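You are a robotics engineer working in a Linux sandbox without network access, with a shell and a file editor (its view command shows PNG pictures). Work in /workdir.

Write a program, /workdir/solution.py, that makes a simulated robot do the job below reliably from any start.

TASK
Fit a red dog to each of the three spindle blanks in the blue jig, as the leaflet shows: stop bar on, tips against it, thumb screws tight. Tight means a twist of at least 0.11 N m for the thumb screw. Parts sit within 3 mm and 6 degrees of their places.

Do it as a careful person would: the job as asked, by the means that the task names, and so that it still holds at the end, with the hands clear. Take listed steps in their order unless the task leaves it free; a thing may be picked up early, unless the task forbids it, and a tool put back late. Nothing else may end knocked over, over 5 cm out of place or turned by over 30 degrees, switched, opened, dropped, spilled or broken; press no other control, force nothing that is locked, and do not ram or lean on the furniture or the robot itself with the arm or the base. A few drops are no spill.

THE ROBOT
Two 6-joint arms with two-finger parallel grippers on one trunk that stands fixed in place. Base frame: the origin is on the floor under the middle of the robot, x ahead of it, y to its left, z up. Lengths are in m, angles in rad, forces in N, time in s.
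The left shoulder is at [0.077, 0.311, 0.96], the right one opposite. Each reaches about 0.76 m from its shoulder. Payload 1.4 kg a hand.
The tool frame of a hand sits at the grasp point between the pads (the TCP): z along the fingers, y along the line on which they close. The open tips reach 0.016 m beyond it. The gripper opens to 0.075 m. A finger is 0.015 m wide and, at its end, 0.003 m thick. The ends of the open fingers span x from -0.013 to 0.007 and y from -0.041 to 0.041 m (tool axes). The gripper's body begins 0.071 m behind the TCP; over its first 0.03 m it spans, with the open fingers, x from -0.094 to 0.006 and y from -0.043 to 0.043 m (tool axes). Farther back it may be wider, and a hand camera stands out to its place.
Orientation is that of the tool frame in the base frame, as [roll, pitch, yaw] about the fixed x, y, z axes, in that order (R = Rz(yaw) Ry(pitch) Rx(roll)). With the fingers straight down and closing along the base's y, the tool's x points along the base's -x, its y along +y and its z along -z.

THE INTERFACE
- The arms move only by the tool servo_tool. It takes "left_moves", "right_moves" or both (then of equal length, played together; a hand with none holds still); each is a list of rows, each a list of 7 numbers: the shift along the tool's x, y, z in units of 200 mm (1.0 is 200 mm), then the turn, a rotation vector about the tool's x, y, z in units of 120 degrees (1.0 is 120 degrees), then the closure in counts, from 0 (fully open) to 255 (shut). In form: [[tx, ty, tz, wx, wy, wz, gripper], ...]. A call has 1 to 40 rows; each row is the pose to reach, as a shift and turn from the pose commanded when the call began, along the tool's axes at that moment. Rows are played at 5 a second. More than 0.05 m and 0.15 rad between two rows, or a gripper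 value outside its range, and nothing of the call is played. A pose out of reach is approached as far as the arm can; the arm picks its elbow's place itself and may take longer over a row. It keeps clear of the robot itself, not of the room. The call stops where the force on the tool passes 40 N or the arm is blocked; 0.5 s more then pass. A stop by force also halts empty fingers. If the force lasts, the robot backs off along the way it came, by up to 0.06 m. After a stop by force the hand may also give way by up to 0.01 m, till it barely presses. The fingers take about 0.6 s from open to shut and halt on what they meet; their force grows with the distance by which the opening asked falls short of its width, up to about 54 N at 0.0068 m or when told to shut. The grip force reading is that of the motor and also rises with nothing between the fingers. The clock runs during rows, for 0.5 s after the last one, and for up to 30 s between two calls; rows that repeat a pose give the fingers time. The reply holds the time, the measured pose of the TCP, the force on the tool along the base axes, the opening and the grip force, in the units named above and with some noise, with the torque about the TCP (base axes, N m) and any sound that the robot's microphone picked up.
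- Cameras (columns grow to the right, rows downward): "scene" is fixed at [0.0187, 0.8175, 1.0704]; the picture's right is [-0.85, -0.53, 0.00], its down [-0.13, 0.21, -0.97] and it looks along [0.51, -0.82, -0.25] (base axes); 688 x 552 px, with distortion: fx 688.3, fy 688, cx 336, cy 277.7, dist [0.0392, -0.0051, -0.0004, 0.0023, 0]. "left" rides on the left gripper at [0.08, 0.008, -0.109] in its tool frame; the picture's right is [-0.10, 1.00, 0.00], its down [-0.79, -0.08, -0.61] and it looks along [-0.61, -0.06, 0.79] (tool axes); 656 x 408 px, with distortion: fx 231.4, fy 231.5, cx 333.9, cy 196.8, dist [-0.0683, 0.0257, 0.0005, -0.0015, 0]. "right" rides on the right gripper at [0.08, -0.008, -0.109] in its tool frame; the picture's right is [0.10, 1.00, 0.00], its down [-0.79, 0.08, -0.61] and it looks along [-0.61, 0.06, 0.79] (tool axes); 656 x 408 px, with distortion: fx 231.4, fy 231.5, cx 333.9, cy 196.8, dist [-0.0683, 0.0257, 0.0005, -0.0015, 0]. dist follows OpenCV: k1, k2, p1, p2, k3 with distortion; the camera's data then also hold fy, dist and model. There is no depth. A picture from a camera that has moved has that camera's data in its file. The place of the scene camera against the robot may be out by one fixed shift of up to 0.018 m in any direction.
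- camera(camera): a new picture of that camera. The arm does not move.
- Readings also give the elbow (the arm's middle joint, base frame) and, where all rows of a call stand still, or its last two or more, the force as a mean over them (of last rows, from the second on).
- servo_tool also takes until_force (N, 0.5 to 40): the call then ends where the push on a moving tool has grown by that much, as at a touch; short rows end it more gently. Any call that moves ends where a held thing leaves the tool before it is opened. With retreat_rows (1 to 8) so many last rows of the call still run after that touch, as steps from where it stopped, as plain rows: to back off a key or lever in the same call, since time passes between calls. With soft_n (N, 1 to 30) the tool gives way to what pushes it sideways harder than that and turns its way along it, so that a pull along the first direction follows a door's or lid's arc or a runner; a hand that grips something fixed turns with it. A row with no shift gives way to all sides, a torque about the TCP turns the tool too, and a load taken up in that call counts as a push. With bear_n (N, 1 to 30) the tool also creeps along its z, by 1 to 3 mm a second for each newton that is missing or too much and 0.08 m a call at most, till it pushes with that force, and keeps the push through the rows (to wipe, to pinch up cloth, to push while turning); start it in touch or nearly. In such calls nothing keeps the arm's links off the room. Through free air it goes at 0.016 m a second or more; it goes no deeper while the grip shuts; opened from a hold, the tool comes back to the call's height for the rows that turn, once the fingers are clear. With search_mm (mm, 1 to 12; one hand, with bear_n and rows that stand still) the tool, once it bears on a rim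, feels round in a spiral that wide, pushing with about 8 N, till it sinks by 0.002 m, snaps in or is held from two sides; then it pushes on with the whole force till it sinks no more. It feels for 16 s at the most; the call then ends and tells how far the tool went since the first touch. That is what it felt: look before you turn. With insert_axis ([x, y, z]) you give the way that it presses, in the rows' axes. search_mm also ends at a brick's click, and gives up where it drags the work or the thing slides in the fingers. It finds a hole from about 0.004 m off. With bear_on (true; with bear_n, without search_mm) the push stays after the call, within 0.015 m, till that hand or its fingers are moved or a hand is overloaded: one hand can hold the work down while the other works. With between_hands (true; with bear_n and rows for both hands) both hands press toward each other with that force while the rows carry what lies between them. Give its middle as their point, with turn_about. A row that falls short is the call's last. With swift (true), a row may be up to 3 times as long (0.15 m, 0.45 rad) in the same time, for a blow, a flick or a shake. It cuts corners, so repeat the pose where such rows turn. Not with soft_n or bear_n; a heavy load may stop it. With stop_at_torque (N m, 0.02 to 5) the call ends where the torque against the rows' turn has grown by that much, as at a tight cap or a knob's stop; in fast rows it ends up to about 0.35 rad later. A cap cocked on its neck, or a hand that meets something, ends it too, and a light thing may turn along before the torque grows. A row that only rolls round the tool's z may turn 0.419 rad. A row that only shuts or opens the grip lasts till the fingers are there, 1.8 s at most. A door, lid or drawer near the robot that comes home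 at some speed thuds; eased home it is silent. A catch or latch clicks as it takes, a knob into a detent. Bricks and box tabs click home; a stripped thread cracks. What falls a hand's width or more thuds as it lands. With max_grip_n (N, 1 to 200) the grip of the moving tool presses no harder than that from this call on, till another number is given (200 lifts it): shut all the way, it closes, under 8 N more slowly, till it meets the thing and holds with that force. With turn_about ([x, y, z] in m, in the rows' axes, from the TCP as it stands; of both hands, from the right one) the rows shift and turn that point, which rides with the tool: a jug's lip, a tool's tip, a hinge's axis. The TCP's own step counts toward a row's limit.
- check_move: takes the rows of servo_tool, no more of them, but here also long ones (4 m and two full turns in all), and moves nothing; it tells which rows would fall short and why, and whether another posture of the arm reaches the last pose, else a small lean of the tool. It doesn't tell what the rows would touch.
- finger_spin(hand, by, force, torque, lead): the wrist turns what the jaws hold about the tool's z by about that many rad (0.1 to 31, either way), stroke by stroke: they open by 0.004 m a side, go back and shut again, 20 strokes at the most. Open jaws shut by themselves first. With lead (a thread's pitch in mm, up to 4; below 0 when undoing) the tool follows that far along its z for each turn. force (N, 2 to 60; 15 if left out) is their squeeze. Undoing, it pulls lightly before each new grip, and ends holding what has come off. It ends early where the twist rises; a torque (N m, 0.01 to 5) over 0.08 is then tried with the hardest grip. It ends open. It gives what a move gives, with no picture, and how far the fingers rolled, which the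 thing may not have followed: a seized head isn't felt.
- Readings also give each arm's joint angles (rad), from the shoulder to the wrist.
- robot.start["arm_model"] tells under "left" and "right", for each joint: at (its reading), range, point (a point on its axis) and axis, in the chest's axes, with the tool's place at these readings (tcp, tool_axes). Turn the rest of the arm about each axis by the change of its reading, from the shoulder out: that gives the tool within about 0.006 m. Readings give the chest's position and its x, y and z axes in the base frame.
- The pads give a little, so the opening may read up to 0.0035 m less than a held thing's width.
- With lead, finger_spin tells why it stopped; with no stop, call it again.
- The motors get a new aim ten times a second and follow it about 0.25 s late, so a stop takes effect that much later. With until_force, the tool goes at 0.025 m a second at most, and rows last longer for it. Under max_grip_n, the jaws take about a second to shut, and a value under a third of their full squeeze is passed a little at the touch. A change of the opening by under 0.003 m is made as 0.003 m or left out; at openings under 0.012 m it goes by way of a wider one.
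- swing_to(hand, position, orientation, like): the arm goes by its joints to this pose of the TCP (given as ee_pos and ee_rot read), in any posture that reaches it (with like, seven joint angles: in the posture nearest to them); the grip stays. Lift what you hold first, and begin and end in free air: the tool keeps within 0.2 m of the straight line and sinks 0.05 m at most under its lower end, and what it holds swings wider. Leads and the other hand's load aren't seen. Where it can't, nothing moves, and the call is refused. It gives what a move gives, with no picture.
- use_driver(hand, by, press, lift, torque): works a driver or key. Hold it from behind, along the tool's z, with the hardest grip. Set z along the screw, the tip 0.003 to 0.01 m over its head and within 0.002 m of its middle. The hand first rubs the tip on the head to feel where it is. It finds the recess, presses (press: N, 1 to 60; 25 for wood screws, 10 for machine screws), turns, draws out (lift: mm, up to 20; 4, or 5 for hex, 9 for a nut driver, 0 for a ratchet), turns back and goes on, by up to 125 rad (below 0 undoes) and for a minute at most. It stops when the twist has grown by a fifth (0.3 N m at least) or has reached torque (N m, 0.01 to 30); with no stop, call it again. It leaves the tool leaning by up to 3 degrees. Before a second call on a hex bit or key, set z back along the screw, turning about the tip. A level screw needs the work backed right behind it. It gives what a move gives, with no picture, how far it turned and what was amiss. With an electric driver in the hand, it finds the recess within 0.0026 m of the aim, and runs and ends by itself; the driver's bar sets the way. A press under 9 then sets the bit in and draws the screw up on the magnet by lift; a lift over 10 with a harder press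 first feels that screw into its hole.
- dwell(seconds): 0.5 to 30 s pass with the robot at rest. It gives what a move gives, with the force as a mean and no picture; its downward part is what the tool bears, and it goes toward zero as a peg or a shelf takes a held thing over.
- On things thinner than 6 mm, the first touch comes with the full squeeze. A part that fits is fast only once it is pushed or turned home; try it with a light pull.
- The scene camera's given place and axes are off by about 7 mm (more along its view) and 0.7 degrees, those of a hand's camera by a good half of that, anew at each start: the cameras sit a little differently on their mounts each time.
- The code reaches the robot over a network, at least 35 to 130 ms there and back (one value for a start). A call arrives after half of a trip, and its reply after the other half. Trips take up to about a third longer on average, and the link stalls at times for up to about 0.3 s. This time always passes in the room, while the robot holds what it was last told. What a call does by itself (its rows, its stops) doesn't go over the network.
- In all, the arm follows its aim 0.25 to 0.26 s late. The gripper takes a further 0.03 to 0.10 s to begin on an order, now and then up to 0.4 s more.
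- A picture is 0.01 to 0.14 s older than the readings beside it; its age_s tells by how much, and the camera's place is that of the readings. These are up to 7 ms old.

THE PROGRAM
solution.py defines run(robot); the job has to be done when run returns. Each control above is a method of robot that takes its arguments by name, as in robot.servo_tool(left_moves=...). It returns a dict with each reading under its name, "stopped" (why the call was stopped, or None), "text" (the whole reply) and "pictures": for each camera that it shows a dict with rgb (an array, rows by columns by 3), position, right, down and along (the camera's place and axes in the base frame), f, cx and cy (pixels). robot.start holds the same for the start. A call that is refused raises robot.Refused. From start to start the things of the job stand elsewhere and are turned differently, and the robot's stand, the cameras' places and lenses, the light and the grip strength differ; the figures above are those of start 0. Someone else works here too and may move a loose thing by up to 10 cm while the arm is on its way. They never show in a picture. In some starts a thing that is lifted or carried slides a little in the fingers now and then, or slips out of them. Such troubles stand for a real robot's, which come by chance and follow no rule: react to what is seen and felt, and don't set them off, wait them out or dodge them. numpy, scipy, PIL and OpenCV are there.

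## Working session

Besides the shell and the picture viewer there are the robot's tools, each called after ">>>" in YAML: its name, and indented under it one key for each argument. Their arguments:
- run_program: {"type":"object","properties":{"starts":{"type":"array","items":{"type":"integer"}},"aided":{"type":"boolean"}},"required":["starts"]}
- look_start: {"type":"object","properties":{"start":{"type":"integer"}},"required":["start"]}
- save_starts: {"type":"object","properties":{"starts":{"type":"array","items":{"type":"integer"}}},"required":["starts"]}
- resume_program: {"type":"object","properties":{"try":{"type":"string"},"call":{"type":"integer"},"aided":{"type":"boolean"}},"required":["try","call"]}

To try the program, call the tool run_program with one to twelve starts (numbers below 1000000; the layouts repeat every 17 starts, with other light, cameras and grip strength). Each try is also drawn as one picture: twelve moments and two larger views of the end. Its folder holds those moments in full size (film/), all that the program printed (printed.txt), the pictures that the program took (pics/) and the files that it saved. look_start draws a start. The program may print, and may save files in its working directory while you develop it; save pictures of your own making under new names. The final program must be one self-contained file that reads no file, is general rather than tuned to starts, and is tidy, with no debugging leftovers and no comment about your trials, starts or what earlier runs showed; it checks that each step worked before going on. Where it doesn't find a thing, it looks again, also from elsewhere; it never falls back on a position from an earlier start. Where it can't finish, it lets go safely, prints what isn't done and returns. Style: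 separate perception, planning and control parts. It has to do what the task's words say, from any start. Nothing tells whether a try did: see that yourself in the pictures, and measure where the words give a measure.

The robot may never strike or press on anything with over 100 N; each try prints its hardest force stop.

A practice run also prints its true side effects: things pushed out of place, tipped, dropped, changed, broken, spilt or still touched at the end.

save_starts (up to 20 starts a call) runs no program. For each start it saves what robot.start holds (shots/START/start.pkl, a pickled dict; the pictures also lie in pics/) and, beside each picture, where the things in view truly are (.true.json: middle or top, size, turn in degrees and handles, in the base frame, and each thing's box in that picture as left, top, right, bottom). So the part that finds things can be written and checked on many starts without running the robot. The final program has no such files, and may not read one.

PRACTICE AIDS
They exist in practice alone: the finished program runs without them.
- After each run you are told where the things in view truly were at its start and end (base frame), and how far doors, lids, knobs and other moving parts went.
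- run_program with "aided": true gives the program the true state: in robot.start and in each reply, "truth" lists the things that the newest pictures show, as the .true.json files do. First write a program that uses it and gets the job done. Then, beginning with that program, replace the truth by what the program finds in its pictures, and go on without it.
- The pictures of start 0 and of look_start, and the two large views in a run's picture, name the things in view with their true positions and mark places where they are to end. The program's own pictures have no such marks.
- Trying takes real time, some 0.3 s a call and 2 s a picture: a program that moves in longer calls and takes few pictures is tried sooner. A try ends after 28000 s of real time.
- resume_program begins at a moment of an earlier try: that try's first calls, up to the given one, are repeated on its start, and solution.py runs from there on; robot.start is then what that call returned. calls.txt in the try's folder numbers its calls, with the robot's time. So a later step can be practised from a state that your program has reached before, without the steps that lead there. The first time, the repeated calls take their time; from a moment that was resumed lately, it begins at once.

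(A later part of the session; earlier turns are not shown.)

View /workdir/runs/044_start63/film.png

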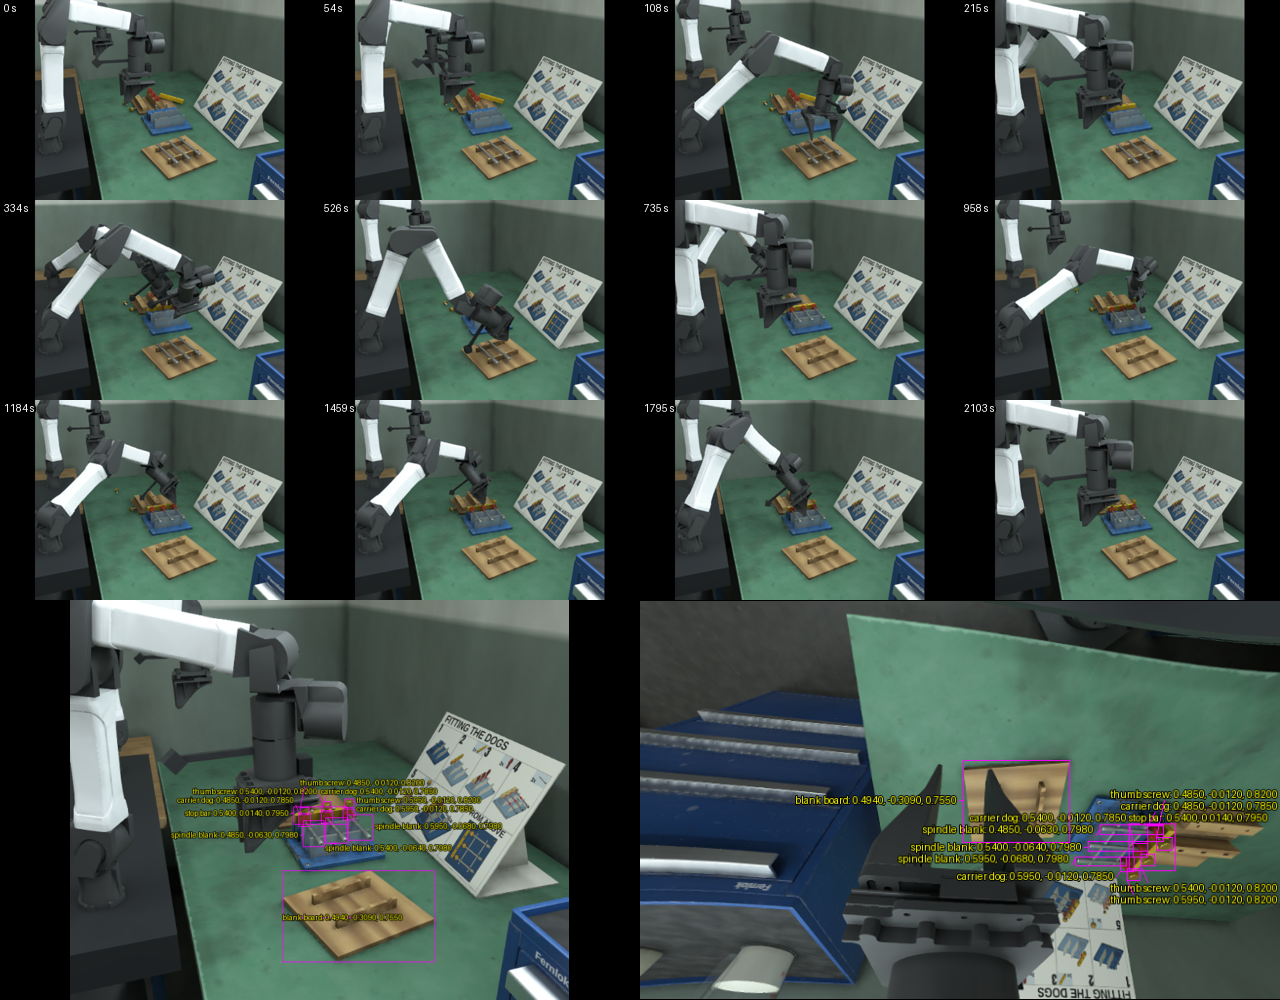

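```bash
cd /workdir && ls && wc -l src/* && cat src/90_job.py
```

```text
__pycache__
backup
build.py
data
dev
dump_truth.py
par.sh
pics
runs
shots
solution.py
src
start0
    37 src/00_head.py
   154 src/10_geometry.py
   422 src/20_models.py
   316 src/30_vision.py
   123 src/35_calibration.py
   470 src/40_scene.py
   134 src/50_paths.py
   492 src/55_grips.py
   204 src/60_control.py
   135 src/70_cell.py
   230 src/75_handling.py
   207 src/80_fitting.py
   167 src/90_job.py
  3091 total
# ======================================================================================
# The job
# ======================================================================================

ATTEMPTS = 15  # at one step
TIME_LIMIT = 4500  # in seconds of the robot's clock

# A computation that fails on an unusable picture or reading counts as a setback, too.
SETBACKS = (Setback, ArithmeticError, LookupError, ValueError)


class Job(Fitter):
    """Works through the steps of the leaflet, and starts a step over after a setback.

    For the step at hand it counts setbacks and rakes, keeps the tool poses at which a part was
    taken, and counts how often the present hold has failed to seat it (fumbles).
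    """

    def __init__(self, robot):
        super().__init__(robot)
        self.done, self.setbacks, self.rakes, self.fumbles = 0, 0, 0, 0
        self.dogs, self.blanks, self.tried = {}, {}, []

    def lying_in(self, place):
        """The loose parts that are at a place already, or nearly."""
        return [part for part in self.scene.loose(place.kind)
                if norm((part.pose - place.pose)[:3, 3]) < 0.025]

    def choose(self, place):
        """The part that was last seen or handled; another one after many setbacks."""
        self.search(place.kind)
        parts = self.lying_in(place) or self.scene.loose(place.kind)
        if not parts:
            raise Setback('no %s was found' % place.kind)
        return parts[-1 - self.setbacks // 3 % len(parts)]

    def staging(self, arm, place, planned):
        """Places at which to lay the load down for a better grip, a planned one first."""
        yield from planned
        grips, obstacles = GRIPS[place.kind], self.scene.things + [FURNITURE]
        deliveries = [Deliveries(chain, place, grips, obstacles) for chain in self.chains]
        for _, aside in staging_places(self.chains, arm.held(), deliveries, obstacles):
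            yield aside

    def fetch(self, part, place):
        """Takes a part up, or rakes it toward a better grip; gives any place planned on the way."""
        obstacles = self.scene.others(part) + [FURNITURE]
        k, transfer = plan_transfer(self.chains, part, place, obstacles, self.tried)
        saving = (transfer.cost if transfer else np.inf) - RAKE_COST - 2 * self.rakes
        if saving > 0:
            arm, path, cost = min(((arm, *plan_rake(arm.calibration.chain, part, obstacles))
                                   for arm in self.arms), key=lambda plan: plan[2])
            self.scene.note('rake', arm.side, saving, cost)
            if cost < saving:
                self.rakes += 1
                self.rake(arm, part, *path)
                return []
        if transfer is None:
            raise Setback('there is no way to grip the %s' % part.kind)
        self.scene.note('plan', SIDES[k], transfer.cost, transfer.place is place, pstr(transfer.grip), list(self.chains[k].joints(transfer.tool).round(2)))
        self.tried, self.fumbles = self.tried + [transfer.tool], 0
        self.take(self.arms[k], part, transfer)
        return [] if transfer.place is place else [transfer.place]

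    def put(self, place, seat):
        """Gets a part into a place, by way of the table if it needs another grip, and gives it."""
        for _ in range(5):
            planned = []
            if not any(arm.load for arm in self.arms):
                part = self.inspect(self.choose(place))
                if place.holds(part):
                    return part
                planned = self.fetch(part, place)
            arm = next((arm for arm in self.arms if arm.load), None)
            if arm is None:
                continue
            way = self.way_in(arm, place) if self.fumbles < 2 else None
            self.fumbles += 1
            if way is None:
                self.scene.note('aside')
                self.set_aside(arm, self.staging(arm, place, planned))
                continue
            self.bring(arm, way)
            self.watch(arm, way)
            seat(arm, way)
            part = self.let_go(arm)
            seen = self.scene.track(self.both_shots(arm), part, HELD, [place.home(part.pose)])
            self.scene.note('confirm', place.kind, seen, twist_between(place.home(part.pose), part.pose))
            if seen and place.holds(part):
                return part
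        raise Setback('the %s does not get into its place' % place.kind)

    def fit_bar(self):
        place = bar_place(self.scene.one('jig'))
        bar = self.put(place, self.seat_bar)
        bar.pose, bar.seated = place.home(bar.pose), True

    def fit_dog(self, slot):
        place = dog_place(self.scene.one('jig'), slot)
        dog = self.dogs[slot] = self.put(place, self.seat_dog)
        dog.pose, dog.seated = place.home(dog.pose), True

    def fit_blank(self, slot):
        place = blank_place(self.scene.one('jig'), slot)
        self.blanks[slot] = self.put(place, self.seat_blank)
        self.push_home(self.blanks[slot], slot)

    def fit_screw(self, slot):
        """Standing a screw in its dog may shift the blank, so that is pushed home once more."""
        if not self.blanks[slot].seated:
            self.fit_blank(slot)
        dog = self.dogs[slot]
        screw = self.put(screw_place(dog), self.seat_screw)
        if screw_depth(dog, screw.pose) < NEAR_SEAT:
            self.push_home(self.blanks[slot], slot)
        self.tighten(screw, dog)
        screw.seated = True

    def steps(self):
        """The name of each step, its method and that method's arguments."""
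        steps = [('finding the things', self.survey), ('stop bar', self.fit_bar)]
        stages = {'dog': self.fit_dog, 'blank': self.fit_blank, 'thumb screw': self.fit_screw}
        return steps + [(where + ' ' + what, method, slot) for what, method in stages.items()
                        for where, slot in zip(('far', 'middle', 'near'), SLOT_X)]

    def recover(self):
        """Gets both hands clear after a setback, an empty one first."""
        for arm in sorted(self.arms, key=lambda arm: arm.load is not None):
            with contextlib.suppress(*SETBACKS):
                self.withdraw(arm)
                if not arm.load:
                    self.park(arm)

    def work(self):
        """Does the steps in their order; gives the names of those that are not done."""
        steps = self.steps()
        while (self.done < len(steps) and self.setbacks < ATTEMPTS
               and self.link.reply['clock'] < TIME_LIMIT):
            name, method, *arguments = steps[self.done]
            try:
                method(*arguments)
                self.done, self.setbacks, self.rakes, self.tried = self.done + 1, 0, 0, []
                checkpoint(self, name.replace(' ', '_'))
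            except SETBACKS as setback:
                print('%s: %s' % (name, setback))
                self.setbacks += 1
                checkpoint(self, 'setback')
                self.recover()
        return [name for name, *_ in steps[self.done:]]

    def stand_back(self):
        """Lays down whatever is still held and takes both hands clear."""
        for arm in sorted(self.arms, key=lambda arm: arm.load is None) * 2:
            try:
                if arm.load:
                    self.set_aside(arm)
                self.park(arm)
            except SETBACKS:
                self.recover()


def run(robot):
    """Does the job, takes the hands clear and tells what is left undone."""
    job = Job(robot)
    undone = job.work()
    job.stand_back()
    print('Not done: ' + ', '.join(undone) if undone else 'All three dogs are fitted and tight.')
```

```bash
cd /workdir && cat src/80_fitting.py
```

```text
# ======================================================================================
# Control: fitting the parts into the jig
# ======================================================================================

LEAN = 7 * DEG  # of a part whose tip feels for a hole
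DOG_TIP = -DOG_TAIL * MM * Z
TIP_GAP = 1.2 * MM  # the most that may be measured between the bar and a tip that touches it
IN_THREAD = stiffness(1 * DEG, np.array([0.4, 0.4, 2]) * MM)

# Grips (N) and twists (N m) for the screws. A twist counts from the reading of a screw that runs
# freely, which is the joints' friction; the tight one leaves a margin over the 0.11 N m asked for.
LIGHT_GRIP, FIRM_GRIP, GRIP_STEP = 8, 27, 9
SEATED_TWIST, TIGHT_TWIST = 0.06, 0.16


def raised(pose, height):
    """A pose some mm higher."""
    return shift(height * MM * Z) @ pose


class Fitter(Handler):
    """Seats held parts, pushes the blanks home and tightens the screws.

    Each seat method begins at the start of a way in, with the other camera on it, and ends ready
    to let go.
    """

    def seat_bar(self, arm, way):
        """Lowers the bar over the chamfered pins."""
        entry, bias = raised(way[-1], PIN_TOP - PIN_BLOCK_TOP), np.zeros(3)
        wiggle = [1.5 * sway - 3 * Z for sway in (0 * X, X, Y, -X, -Y, X, Y, -X, -Y, 0 * X)]
        for _ in range(5):
            self.move_load(arm, raised(entry, 18), shift(bias) @ raised(entry, 10))
            self.observe(arm)
            self.move_load(arm, shift(bias) @ raised(entry, -4), stride=0.003)
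            arm.push(wiggle, entry[:3, 3])
            miss = self.observe(arm, pressing=True)[:3, 3] - entry[:3, 3]
            self.scene.note('bar miss', miss * 1e3)
            if miss[2] < -3.5 * MM:
                self.move_load(arm, raised(way[-1], -1), force=-2 * Z)
                arm.relax()
                return
            arm.relax()
            bias[:2] -= 0.3 * miss[:2]
        raise Setback('the bar does not go on the pins')

    def feel_in(self, arm, entry, tip, directions, short, snug):
        """Lands a tip leaning, short of a hole, and drags it on until its low edge has dropped in.

        entry is the part's pose with the tip in the hole's mouth. There is one try for each of
        the directions of the drag; snug is how far off the middle a tip that is in may be.
        """
        mouth = carry(entry, tip)
        for direction in directions:
            leaning = swivel(entry, mouth, LEAN * np.cross(Z, direction))
            leaning = shift(-short * direction) @ leaning
            self.move_load(arm, raised(leaning, 20), raised(leaning, 11))
            self.observe(arm)
            self.move_load(arm, raised(leaning, -1.5), stride=0.003)
            arm.push([drag * direction - 2 * Z for drag in (0, 1, 1.5, 2, 2.5, 3, 3.5, 3.5)],
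                     carry(arm.held().pose, tip))
            miss = carry(self.observe(arm, pressing=True), tip) - mouth
            self.scene.note('tip miss', miss * 1e3, direction, list(arm.joints.round(2)))
            depth, aside = -miss[2], norm(miss[:2])
            if depth > 0.8 * MM and aside < (6 * MM if depth > 3 * MM else snug + 0.4 * depth):
                return
            arm.relax()
        raise Setback('the %s does not find its hole' % arm.load.kind)

    def seat_dog(self, arm, way):
        """Feels the dog's tail into a corner of its slot and lowers it."""
        entry = raised(way[-1], SLOT_TOP - BORE_HEIGHT + DOG_TAIL)
        corners = unit(grid((-1, 1), (-1, 1), [0])) @ self.scene.one('jig').pose[:3, :3].T
        inward = sorted(corners, key=lambda corner: corner @ (entry - arm.chain.base)[:3, 3])
        self.feel_in(arm, entry, DOG_TIP, inward[:2] * 2, 3 * MM, 1.3 * MM)
        self.move_load(arm, raised(entry, -5), raised(way[-1], -1), stride=0.003, force=-2.5 * Z)
        self.scene.note('dog down', twist_between(way[-1], arm.held().pose), arm.reading('force'))
        arm.relax()

    def seat_blank(self, arm, way):
        """Lays the blank in its notches and slides it through the dog."""
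        laid, ahead = way[-2], -way[-1][:3, 2]
        self.move_load(arm, raised(laid, 20), raised(laid, 11))
        self.observe(arm)
        self.move_load(arm, raised(laid, -1), stride=0.003, force=-Z)
        self.move_load(arm, way[-1], stride=0.002, force=2 * ahead - 2 * Z)
        for push in (3, 4, 5, 5):
            self.scene.note('slid', twist_between(way[-1], arm.held().pose), arm.reading('force'))
            if (arm.held().pose - way[-1])[:3, 3] @ ahead > -5 * MM:
                arm.relax()
                return
            arm.push([push * ahead - Z] * 3, arm.pose[:3, 3])
        raise Setback('the blank does not slide through the dog')

    def is_home(self, blank, home):
        """Sees whether the tip of a blank is against the bar."""
        shots = self.look_twice(probes_on(blank.at(home)), (0.13, 0.25))
        short = self.scene.gauge_along(shots, blank, home, np.arange(-2, 20, 0.25) * MM)
        self.scene.note('short', short)
        return short < TIP_GAP

    def push_home(self, blank, slot):
        """Pushes a blank by its collar until the tip is against the bar; it is then seated."""
        home, blank.seated = blank_pose(self.scene.one('jig'), slot, 0), False
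        obstacles = self.scene.others(blank) + [FURNITURE]
        arm, path, _ = min(((arm, *plan_push(arm.calibration.chain, home, obstacles))
                            for arm in self.arms), key=lambda plan: plan[2])
        if path is None:
            raise Setback('there is no way to push the blank')
        hover, behind, touch = path
        for overtravel in (10, 16, 22):
            self.make_room(arm)
            arm.set_opening(0, LIGHT_GRIP)
            arm.trim = np.eye(4)
            self.travel(arm, arm.joints_for(hover))
            shot = self.shoot(arm)
            self.scene.locate(shot)
            arm.trim_by(shot)
            arm.glide(behind)
            arm.glide(shift(-overtravel * MM * home[:3, 2]) @ touch, stride=0.003)
            self.scene.note('pushed', twist_between(touch, arm.pose), arm.reading('force'))
            arm.glide(behind, hover)
            if self.is_home(blank, home):
                blank.pose, blank.seated = home, True
                return
        raise Setback('the blank does not come up to the bar')

    def seat_screw(self, arm, way):
        """Stands the screw in the mouth of the threaded hole."""
        entry = raised(way[-1], SCREW_START)
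        inward = unit((arm.chain.base - entry)[:3, 3] * [1, 1, 0])
        directions = turn(Z, np.array([0, 0, 40, -40, 0]) * DEG)[:, :3, :3] @ inward
        self.feel_in(arm, entry, SCREW_TIP * MM * Z, directions, 1.5 * MM, 0.9 * MM)
        self.move_load(arm, raised(entry, -3), way[-1], stride=0.003, force=-2.5 * Z)
        arm.relax()

    def gauge(self, arm, screw, dog):
        """How deep a screw stands in its dog, in mm; the hand steers by the same picture."""
        shot = self.shoot(arm)
        self.scene.locate(shot)
        arm.trim_by(shot)
        if not self.scene.track([shot], screw, IN_THREAD):
            raise Setback('the screw is not seen in its dog')
        depth = screw_depth(dog, screw.pose)
        screw.pose = screw_pose(dog, depth)
        return depth

    def stroke(self, arm, path, grip, limit=np.inf):
        """Turns a screw along a path and goes back open; gives the twist.

        The stroke ends early where two readings in a row pass a limit.
        """
        arm.set_opening(0, grip)
        twists, done = [], 1
        for leg in np.array_split(path[1:], max(len(path) // 4, 2) if limit < np.inf else 1):
            arm.follow(leg, force=-1.5 * Z)
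            twists, done = twists[-1:] + [arm.reading('moment')[2]], done + len(leg)
            if len(twists) == 2 and min(twists) > limit:
                break
        self.scene.note('stroke', grip, done, arm.gap, twists, arm.reading('force'))
        arm.relax()
        arm.set_opening(TURNING_GAP)
        arm.follow(path[:done][::-1])
        return min(twists)

    def straddle(self, screw, dog):
        """Brings open jaws down around a screw's head; gives the arm and its stroke."""
        obstacles = self.scene.others(screw) + [FURNITURE]
        arm, grips, merit = max(((arm, *plan_strokes(arm.calibration.chain, dog, obstacles))
                                 for arm in self.arms), key=lambda plan: plan[2])
        self.scene.note('strokes', arm.side, merit, len(grips))
        if not merit:
            raise Setback('there is no way to turn the screw')
        self.make_room(arm)
        arm.set_opening(TURNING_GAP)
        arm.trim = np.eye(4)
        self.travel(arm, arm.joints_for(raised(screw.pose @ grips[0], 28)))
        for height in (12, 0):
            self.gauge(arm, screw, dog)
            arm.glide(raised(screw.pose @ grips[0], height))
        return arm, grips

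    def tighten(self, screw, dog):
        """Runs a screw in with a light grip, which slips at the seat, then with ever firmer ones.

        It is tight once it is seen to be down on the blank and is felt to bear the twist.
        """
        screw.pose = screw_pose(dog, screw_depth(dog, screw.pose))
        arm, grips = self.straddle(screw, dog)
        depths, twists, grip = [screw_depth(dog, screw.pose)], [0.0], LIGHT_GRIP
        for _ in range(45):
            path, running = arm.joints_for(screw.pose @ grips), np.median(twists)
            firm = grip > LIGHT_GRIP
            twist = self.stroke(arm, path, grip, running + TIGHT_TWIST if firm else np.inf)
            twists += [] if firm else [twist]
            depths.append(self.gauge(arm, screw, dog))
            self.scene.note('depth', depths[-1])
            near_seat = depths[-1] > NEAR_SEAT
            if firm and near_seat and twist > running + TIGHT_TWIST:
                arm.glide(shift(HOVER * way_out(arm.pose)) @ arm.pose)
                return
            if near_seat and twist > running + SEATED_TWIST:
                grip = max(grip + GRIP_STEP, FIRM_GRIP)
            elif not (firm and near_seat):
                stalled = len(depths) > 3 and depths[-1] < depths[-4] + 0.3
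                grip = FIRM_GRIP if stalled else LIGHT_GRIP
        raise Setback('the screw does not come tight')
```

```bash
cd /workdir && cat src/75_handling.py src/70_cell.py
```

```text
# ======================================================================================
# Control: taking parts up, carrying them and setting them down
# ======================================================================================

# How well a part's pose is known after a close look, in the hand, and just after it was gripped.
INSPECTED = stiffness(1.5 * DEG, 1.2 * MM)
HELD = stiffness(2 * DEG, 2 * MM)
IN_JAWS = stiffness(np.array([3, 12, 3]) * DEG, np.array([2.5, 0.6, 2.5]) * MM)

LIFT = {'bar': 0.035, 'dog': 0.05, 'blank': 0.03, 'screw': 0.035}
HARDEST_GRIP = 200
LOOKING_GAP = 0.06
SEARCH_SPOTS = grid((0.3, 0.46, 0.62), np.arange(-0.45, 0.46, 0.18))


def probes_on(part):
    """A few dozen points of a part that a camera should see."""
    points = part.shape.points
    return carry(part.pose, points[::len(points) // 40])


class Handler(Cell):
    """Moves parts about the cell.

    So as not to look in vain twice, it counts its searches of each spot since it last gripped
    a part, and keeps the pictures of an inspection that failed.
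    """

    def __init__(self, robot):
        super().__init__(robot)
        self.last_seen = SEARCH_SPOTS.mean(0)
        self.searches, self.unclear = np.zeros(len(SEARCH_SPOTS)), []
        self.random = np.random.default_rng(0)

    def look_twice(self, probes, reach, earlier=()):
        """Two pictures of some points by the nearer arm, unlike each other and earlier ones."""
        arm = min(self.arms, key=lambda arm: norm(arm.chain.base[:3, 3] - probes.mean(0)))
        self.make_room(arm)
        arm.set_opening(LOOKING_GAP)
        first = self.look(arm, probes, reach, earlier)
        return [first, self.look(arm, probes, reach, [first, *earlier])]

    def search(self, kind):
        """Looks over the table, outward from where a part was last seen, until none is missing."""
        spot = self.last_seen
        for _ in range(len(SEARCH_SPOTS) + 1):
            if len(self.scene.all(kind)) >= PARTS[kind].count:
                return
            self.scene.note('search', kind, spot)
            with contextlib.suppress(Setback):
                shots = self.look_twice(patch(spot, 0.07, 0.02), (0.18, 0.3))
                self.scene.update(shots, self.wanted())
            if len(self.scene.all(kind)) < PARTS[kind].count:
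                k = np.argmin(norm(SEARCH_SPOTS - self.last_seen, axis=1) + self.searches)
                spot = SEARCH_SPOTS[k] + self.random.uniform(-0.03, 0.03, 2)
                self.searches[k] += 1

    def inspect(self, part):
        """Looks closely at a loose part; gives it as it lies now."""
        self.last_seen, kind = part.middle[:2], part.kind
        shots = self.look_twice(probes_on(part), (0.13, 0.25), self.unclear)
        self.scene.register(shots)
        self.scene.things.remove(part)
        fit = self.scene.recognise(kind, part.pose[:3, 3], shots, [part.pose])
        part = self.scene.adopt(kind, fit)
        self.scene.update(shots, self.wanted())
        self.unclear = [] if part in self.scene.things else shots
        if self.unclear:
            raise Setback('the %s is not where it was' % kind)
        return part

    def approach(self, arm, part, tool, opening, up):
        """Comes down to a tool pose at a part, steering by the camera; gives the pose aimed at."""
        self.make_room(arm)
        approach = inv(part.pose) @ tool
        arm.set_opening(opening)
        arm.trim = np.eye(4)
        self.travel(arm, arm.joints_for(shift(HOVER * up) @ tool))
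        for height, move in ((0.4 * HOVER, arm.glide), (0, arm.settle)):
            shot = self.shoot(arm)
            self.scene.locate(shot)
            lost = self.scene.shows(shot, part) and not self.scene.track([shot], part, INSPECTED)
            if lost or norm((part.pose @ approach - tool)[:3, 3]) > 0.01:
                raise Setback('the %s is not where it was' % part.kind)
            arm.trim_by(shot)
            move(shift(height * up) @ part.pose @ approach)
        self.scene.note('approach', twist_between(part.pose @ approach, arm.pose))
        if norm((part.pose @ approach - arm.pose)[:3, 3]) > 0.012:
            raise Setback('the hand does not get to the %s' % part.kind)
        return part.pose @ approach

    def rake(self, arm, part, start, end):
        """Drags a part with the fingertips from where it cannot be gripped well."""
        stroke = shift((end - start)[:3, 3])
        start = self.approach(arm, part, start, 0, Z)
        arm.glide(stroke @ start, stride=0.004, force=-2 * Z)
        self.scene.note('raked', twist_between(stroke @ start, arm.pose), arm.reading('force'))
        arm.relax()
        part.pose = stroke @ part.pose
        arm.glide(shift(HOVER * Z) @ arm.pose)

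    def take(self, arm, part, transfer):
        """Grips a part and lifts it."""
        tool = self.approach(arm, part, transfer.tool, transfer.opening, way_out(transfer.tool))
        arm.set_opening(0, HARDEST_GRIP)
        self.scene.note('gap', arm.gap, transfer.width, twist_between(tool, arm.pose))
        if arm.is_empty or not -5.5 * MM < arm.gap - transfer.width < 2.5 * MM:
            arm.set_opening(max(transfer.opening, arm.gap + SIDE_ROOM))
            raise Setback('the jaws did not meet the %s as planned' % part.kind)
        self.scene.things.remove(part)
        self.searches[:] = 0
        miss = np.clip((inv(arm.pose) @ tool)[:3, 3], -4 * MM, 4 * MM)
        arm.load = part.at(shift(miss * [1, 0, 1]) @ inv(transfer.grip))
        self.lift(arm)

    def lift(self, arm):
        """Lifts the load clear and sees how it is held; a blank is first drawn out of its dog."""
        part = arm.held()
        for dog in self.scene.all('dog') if part.kind == 'blank' else ():
            *aside, along = carry(inv(part.pose), dog.pose[:3, 3])
            draw = along + (BLANK_LENGTH / 2 + 12) * MM
            if norm(aside) < 5 * MM and 0 < draw < 0.04:
                arm.glide(shift(draw * part.pose[:3, 2]) @ arm.pose, stride=0.003)
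        arm.glide(shift(LIFT[part.kind] * Z) @ arm.pose)
        self.check_hold(arm)

    def check_hold(self, arm):
        """Sees how the load lies in the jaws."""
        shot = self.shoot(arm)
        shot.pose, shot.bystanders = arm.calibration.finger_mount, []
        near = np.arange(-6, 7, 1.5) * MM
        poses = turn(Y, np.arange(-24, 25, 6) * DEG) @ arm.load.pose
        guesses = try_poses([shot], arm.load.kind, poses, grid(near, [0], near), [], 1)
        fits = [align([shot], [arm.load.at(pose)], [IN_JAWS], shot_weights=[FIXED])
                for pose in [arm.load.pose] + best_few(guesses, 3, 0.003, 8 * DEG)]
        fit = likeliest(fits, arm.load.pose)
        self.scene.note('hold', [(f.match[0].round(2), f.support[0]) for f in fits], twist_between(arm.load.pose, fit.poses[1]))
        arm.load.pose = fit.poses[1]

    def way_in(self, arm, place):
        """The poses along which the arm can bring its load to a place, if it can."""
        hold = Grips(inv(arm.load.pose)[None], np.array([arm.gap]), np.zeros(1))
        return Deliveries(arm.chain, place, hold, self.scene.things + [FURNITURE], True).best(0)

    def bring(self, arm, way):
        """Carries the load to the start of its way in."""
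        self.make_room(arm)
        arm.trim = np.eye(4)
        self.travel(arm, arm.joints_for(way[0] @ inv(arm.load.pose)))

    def watch(self, arm, way):
        """Has the other camera watch the load on its way in, if it can."""
        helper, tools = self.other(arm), way @ inv(arm.load.pose)
        keep_off = [thing for tool in (tools[1], shift(HOVER * Z) @ tools[0])
                    for thing in arm_things(arm.chain, arm.chain.joints(tool), arm.gap)]
        probes, own_eye = probes_on(arm.load.at(way[1])), (tools[1] @ arm.calibration.mount)[:3, 3]
        if arm.load.kind == 'screw':
            probes = probes[probes[:, 2] < way[1, 2, 3] - HEAD_HEIGHT * MM]
        helper.set_opening(LOOKING_GAP)
        for reach in ((0.12, 0.36), (0.3, 0.48)):
            with contextlib.suppress(Setback):
                self.point_camera(helper, probes, reach, [own_eye], keep_off)
                return

    def both_shots(self, arm):
        """Pictures of both cameras, the arm's own first, placed by the jig."""
        shots = [self.shoot(arm), self.shoot(self.other(arm))]
        for shot in shots:
            self.scene.locate(shot, [arm.held()] if arm.load else [])
        return shots

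    def observe(self, arm, pressing=False):
        """Measures the load against the jig, and steers by that unless pressing bends the hand."""
        shots, trim = self.both_shots(arm), arm.trim
        arm.trim_by(shots[0])
        shots[1].bystanders, part = arm.things(), arm.held()
        slipped = arm.pose @ turn(Y, np.arange(-20, 21, 4) * DEG) @ arm.load.pose
        if not self.scene.track(shots, part, HELD, slipped):
            raise Setback('the %s is not in the hand as expected' % part.kind)
        if pressing:
            arm.trim = trim
        else:
            arm.load.pose = inv(arm.pose) @ part.pose
        return part.pose

    def move_load(self, arm, *poses, stride=0.004, force=0.0):
        """Moves the load, rather than the tool, from pose to pose."""
        arm.glide(*(pose @ inv(arm.load.pose) for pose in poses), stride=stride, force=force)

    def let_go(self, arm):
        """Opens the jaws a little and draws them off the part; gives the part."""
        part = arm.held()
        self.scene.things.append(part)
        self.last_seen, arm.load = part.middle[:2], None
        arm.set_opening(arm.gap + SIDE_ROOM + MM)
        arm.glide(shift(HOVER * way_out(arm.pose)) @ arm.pose)
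        return part

    def set_aside(self, arm, places=()):
        """Lays the load on the table: at the first of some places that it can reach, or anyhow."""
        anyhow = upright_releases(arm.chain, arm.load, self.scene.things)
        for place in itertools.chain(places, anyhow):
            way = self.way_in(arm, place)
            if way is not None:
                self.bring(arm, way)
                tool = way[-1] @ inv(arm.load.pose)
                sunk = TABLE_TOP - skin_of(hand_things(tool, arm.gap))[:, 2].min()
                arm.glide(shift(max(sunk, 0) * Z) @ tool, stride=0.004, force=-Z)
                arm.relax()
                self.let_go(arm).pose = way[-1]
                return
        raise Setback('the %s cannot be laid down' % arm.load.kind)

    def withdraw(self, arm):
        """Gets a hand out from among the things, and takes stock of what it holds."""
        arm.resume_control()
        if arm.load and arm.is_empty:
            self.last_seen, arm.load = arm.pose[:2, 3], None
        if arm.gap < 0.03 and not arm.load and arm.reading('grip_force') > 5:
            arm.set_opening(arm.gap + SIDE_ROOM)
        for _ in range(3):
            if distances(carry(arm.pose, self.mover(arm).points), self.scene.things + [FURNITURE],
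                         HOVER).min() > 0.015:
                break
            if arm.load:
                self.lift(arm)
            else:
                arm.glide(shift(HOVER * way_out(arm.pose)) @ arm.pose)
        if arm.load:
            self.check_hold(arm)
# ======================================================================================
# Control: both arms among the things
# ======================================================================================

def patch(middle, half=0.08, height=0.05):
    """Points spread over a square above the table."""
    return grid(*[np.linspace(-half, half, 5)] * 2, [TABLE_TOP + height]) + np.r_[middle[:2], 0]


class Cell:
    """Moves the arms clear of everything, and keeps the scene up to date with their cameras."""

    def __init__(self, robot):
        self.link = Link(robot)
        self.arms = [Arm(self.link, side) for side in SIDES]
        self.scene = Scene()
        self.unseen = [Thing('unknown', np.eye(4))]

    @property
    def chains(self):
        return [arm.calibration.chain for arm in self.arms]

    def other(self, arm):
        return self.arms[arm is self.arms[0]]

    def mover(self, arm, extra=()):
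        """An arm for the planner, which is to shun the other arm and some extra things."""
        other = self.other(arm)
        shunned = other.things() + list(extra) + ([other.held()] if other.load else [])
        obstacles = self.scene.things + self.unseen + [FURNITURE]
        return Mover(arm.chain, arm.gap, obstacles, shunned, arm.load)

    def travel(self, arm, joints):
        """Takes an arm to a posture along a clear route."""
        route = self.mover(arm).route(arm.joints, joints)
        arm.follow(route[1:])

    def park(self, arm):
        arm.trim = np.eye(4)
        if np.abs(arm.joints - rest_joints(arm.chain)).max() > 0.15:
            self.travel(arm, rest_joints(arm.chain))

    def make_room(self, arm):
        """Parks the other arm; this one goes back first if it bars the way."""
        try:
            self.park(self.other(arm))
        except Setback:
            self.park(arm)
            self.park(self.other(arm))

    def shoot(self, arm):
        return arm.picture(self.other(arm).things())

    def point_camera(self, arm, probes, reach, eyes=(), keep_off=()):
        """Turns a camera on some points, from a side unlike those of some other eyes."""
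        arm.trim = np.eye(4)
        for joints in viewpoints(self.mover(arm, keep_off), arm.calibration.mount, arm.joints,
                                 probes, reach, eyes):
            try:
                route = self.mover(arm).route(arm.joints, joints)
            except Setback:
                continue
            arm.follow(route[1:])
            arm.play([arm.aim])
            return
        raise Setback('no viewpoint for the %s camera' % arm.side)

    def look(self, arm, probes, reach, earlier=()):
        """A picture of some points, from a side unlike those of some earlier shots."""
        self.point_camera(arm, probes, reach, [shot.eye for shot in earlier])
        return self.shoot(arm)

    def wanted(self):
        """How many parts of each kind have to be somewhere on the table."""
        held = [arm.load.kind for arm in self.arms if arm.load]
        return {name: kind.count - held.count(name) for name, kind in PARTS.items()}

    def take_in(self, arm, shot):
        """Looks for the fittings not yet found, and calibrates the cameras on those in view."""
        own = arm.calibration
        own.place(shot)
        for names in (('jig',), BOARDS):
            if names == ('jig',) or len(own.sightings) > 2:
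                self.scene.find_fittings(names, shot)
            for fitting in self.scene.all(*names):
                spread = 0.012 if len(own.sightings) > 3 else 0.06
                sighting = self.scene.sight(shot, fitting, spread)
                if sighting:
                    own.sightings.append(sighting)
                    calibrate([each.calibration for each in self.arms])
                    own.place(shot)

    def survey_with(self, arm):
        """Calibrates one arm and its camera while it looks over its side of the table.

        It looks at its fingers at three openings, for the jig until that is found, at the jig
        from three sides, and then over the rest of its side, again until a board is found there.
        """
        side, shots = np.array([1, arm.chain.sign]), []

        def look_at(middle, half, reach, earlier=()):
            shots.append(self.look(arm, patch(middle, half), reach, earlier))
            return shots[-1]

        for opening, spot in ((0.02, (0.5, 0.1)), (0.045, (0.55, 0.0)), (WIDE_OPEN, (0.5, 0.25))):
            arm.set_opening(opening)
            look_at(spot * side, 0.08, (0.3, 0.4), shots)
        arm.calibration.fit_mount(shots)
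        for shot in list(shots):
            self.take_in(arm, shot)
        for spot in ((0.5, -0.15), (0.45, 0.0), (0.62, 0.15), (0.4, 0.3)):
            if not self.scene.one('jig'):
                self.take_in(arm, look_at(spot * side, 0.08, (0.25, 0.4), shots))
        if not self.scene.one('jig'):
            raise Setback('the jig was not found')
        for _ in range(3):
            self.take_in(arm, look_at(self.scene.one('jig').middle, 0.06, (0.2, 0.3), shots[3:]))
        for spot in ((0.62, 0.25), (0.42, 0.38), (0.36, 0.12)):
            self.take_in(arm, look_at(spot * side, 0.08, (0.22, 0.35)))
        for spot in ((0.5, 0.2), (0.5, 0.35), (0.55, 0.1), (0.4, 0.25)):
            if not self.scene.one(BOARDS[arm.side == 'right']):
                self.take_in(arm, look_at(spot * side, 0.08, (0.22, 0.35), shots[6:]))
        self.park(arm)
        return shots

    def survey(self):
        """Calibrates both arms and finds the things; the topmost parts come last in the scene."""
        shots = [shot for arm in self.arms for shot in self.survey_with(arm)]
        for shot in shots:
            self.arms[SIDES.index(shot.side)].calibration.place(shot)
        self.scene.find_leaflet(shots)
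        self.scene.update(shots, self.wanted())
        self.scene.things.sort(key=lambda thing: thing.middle[2])
        if self.scene.one('leaflet'):
            self.unseen = []
```

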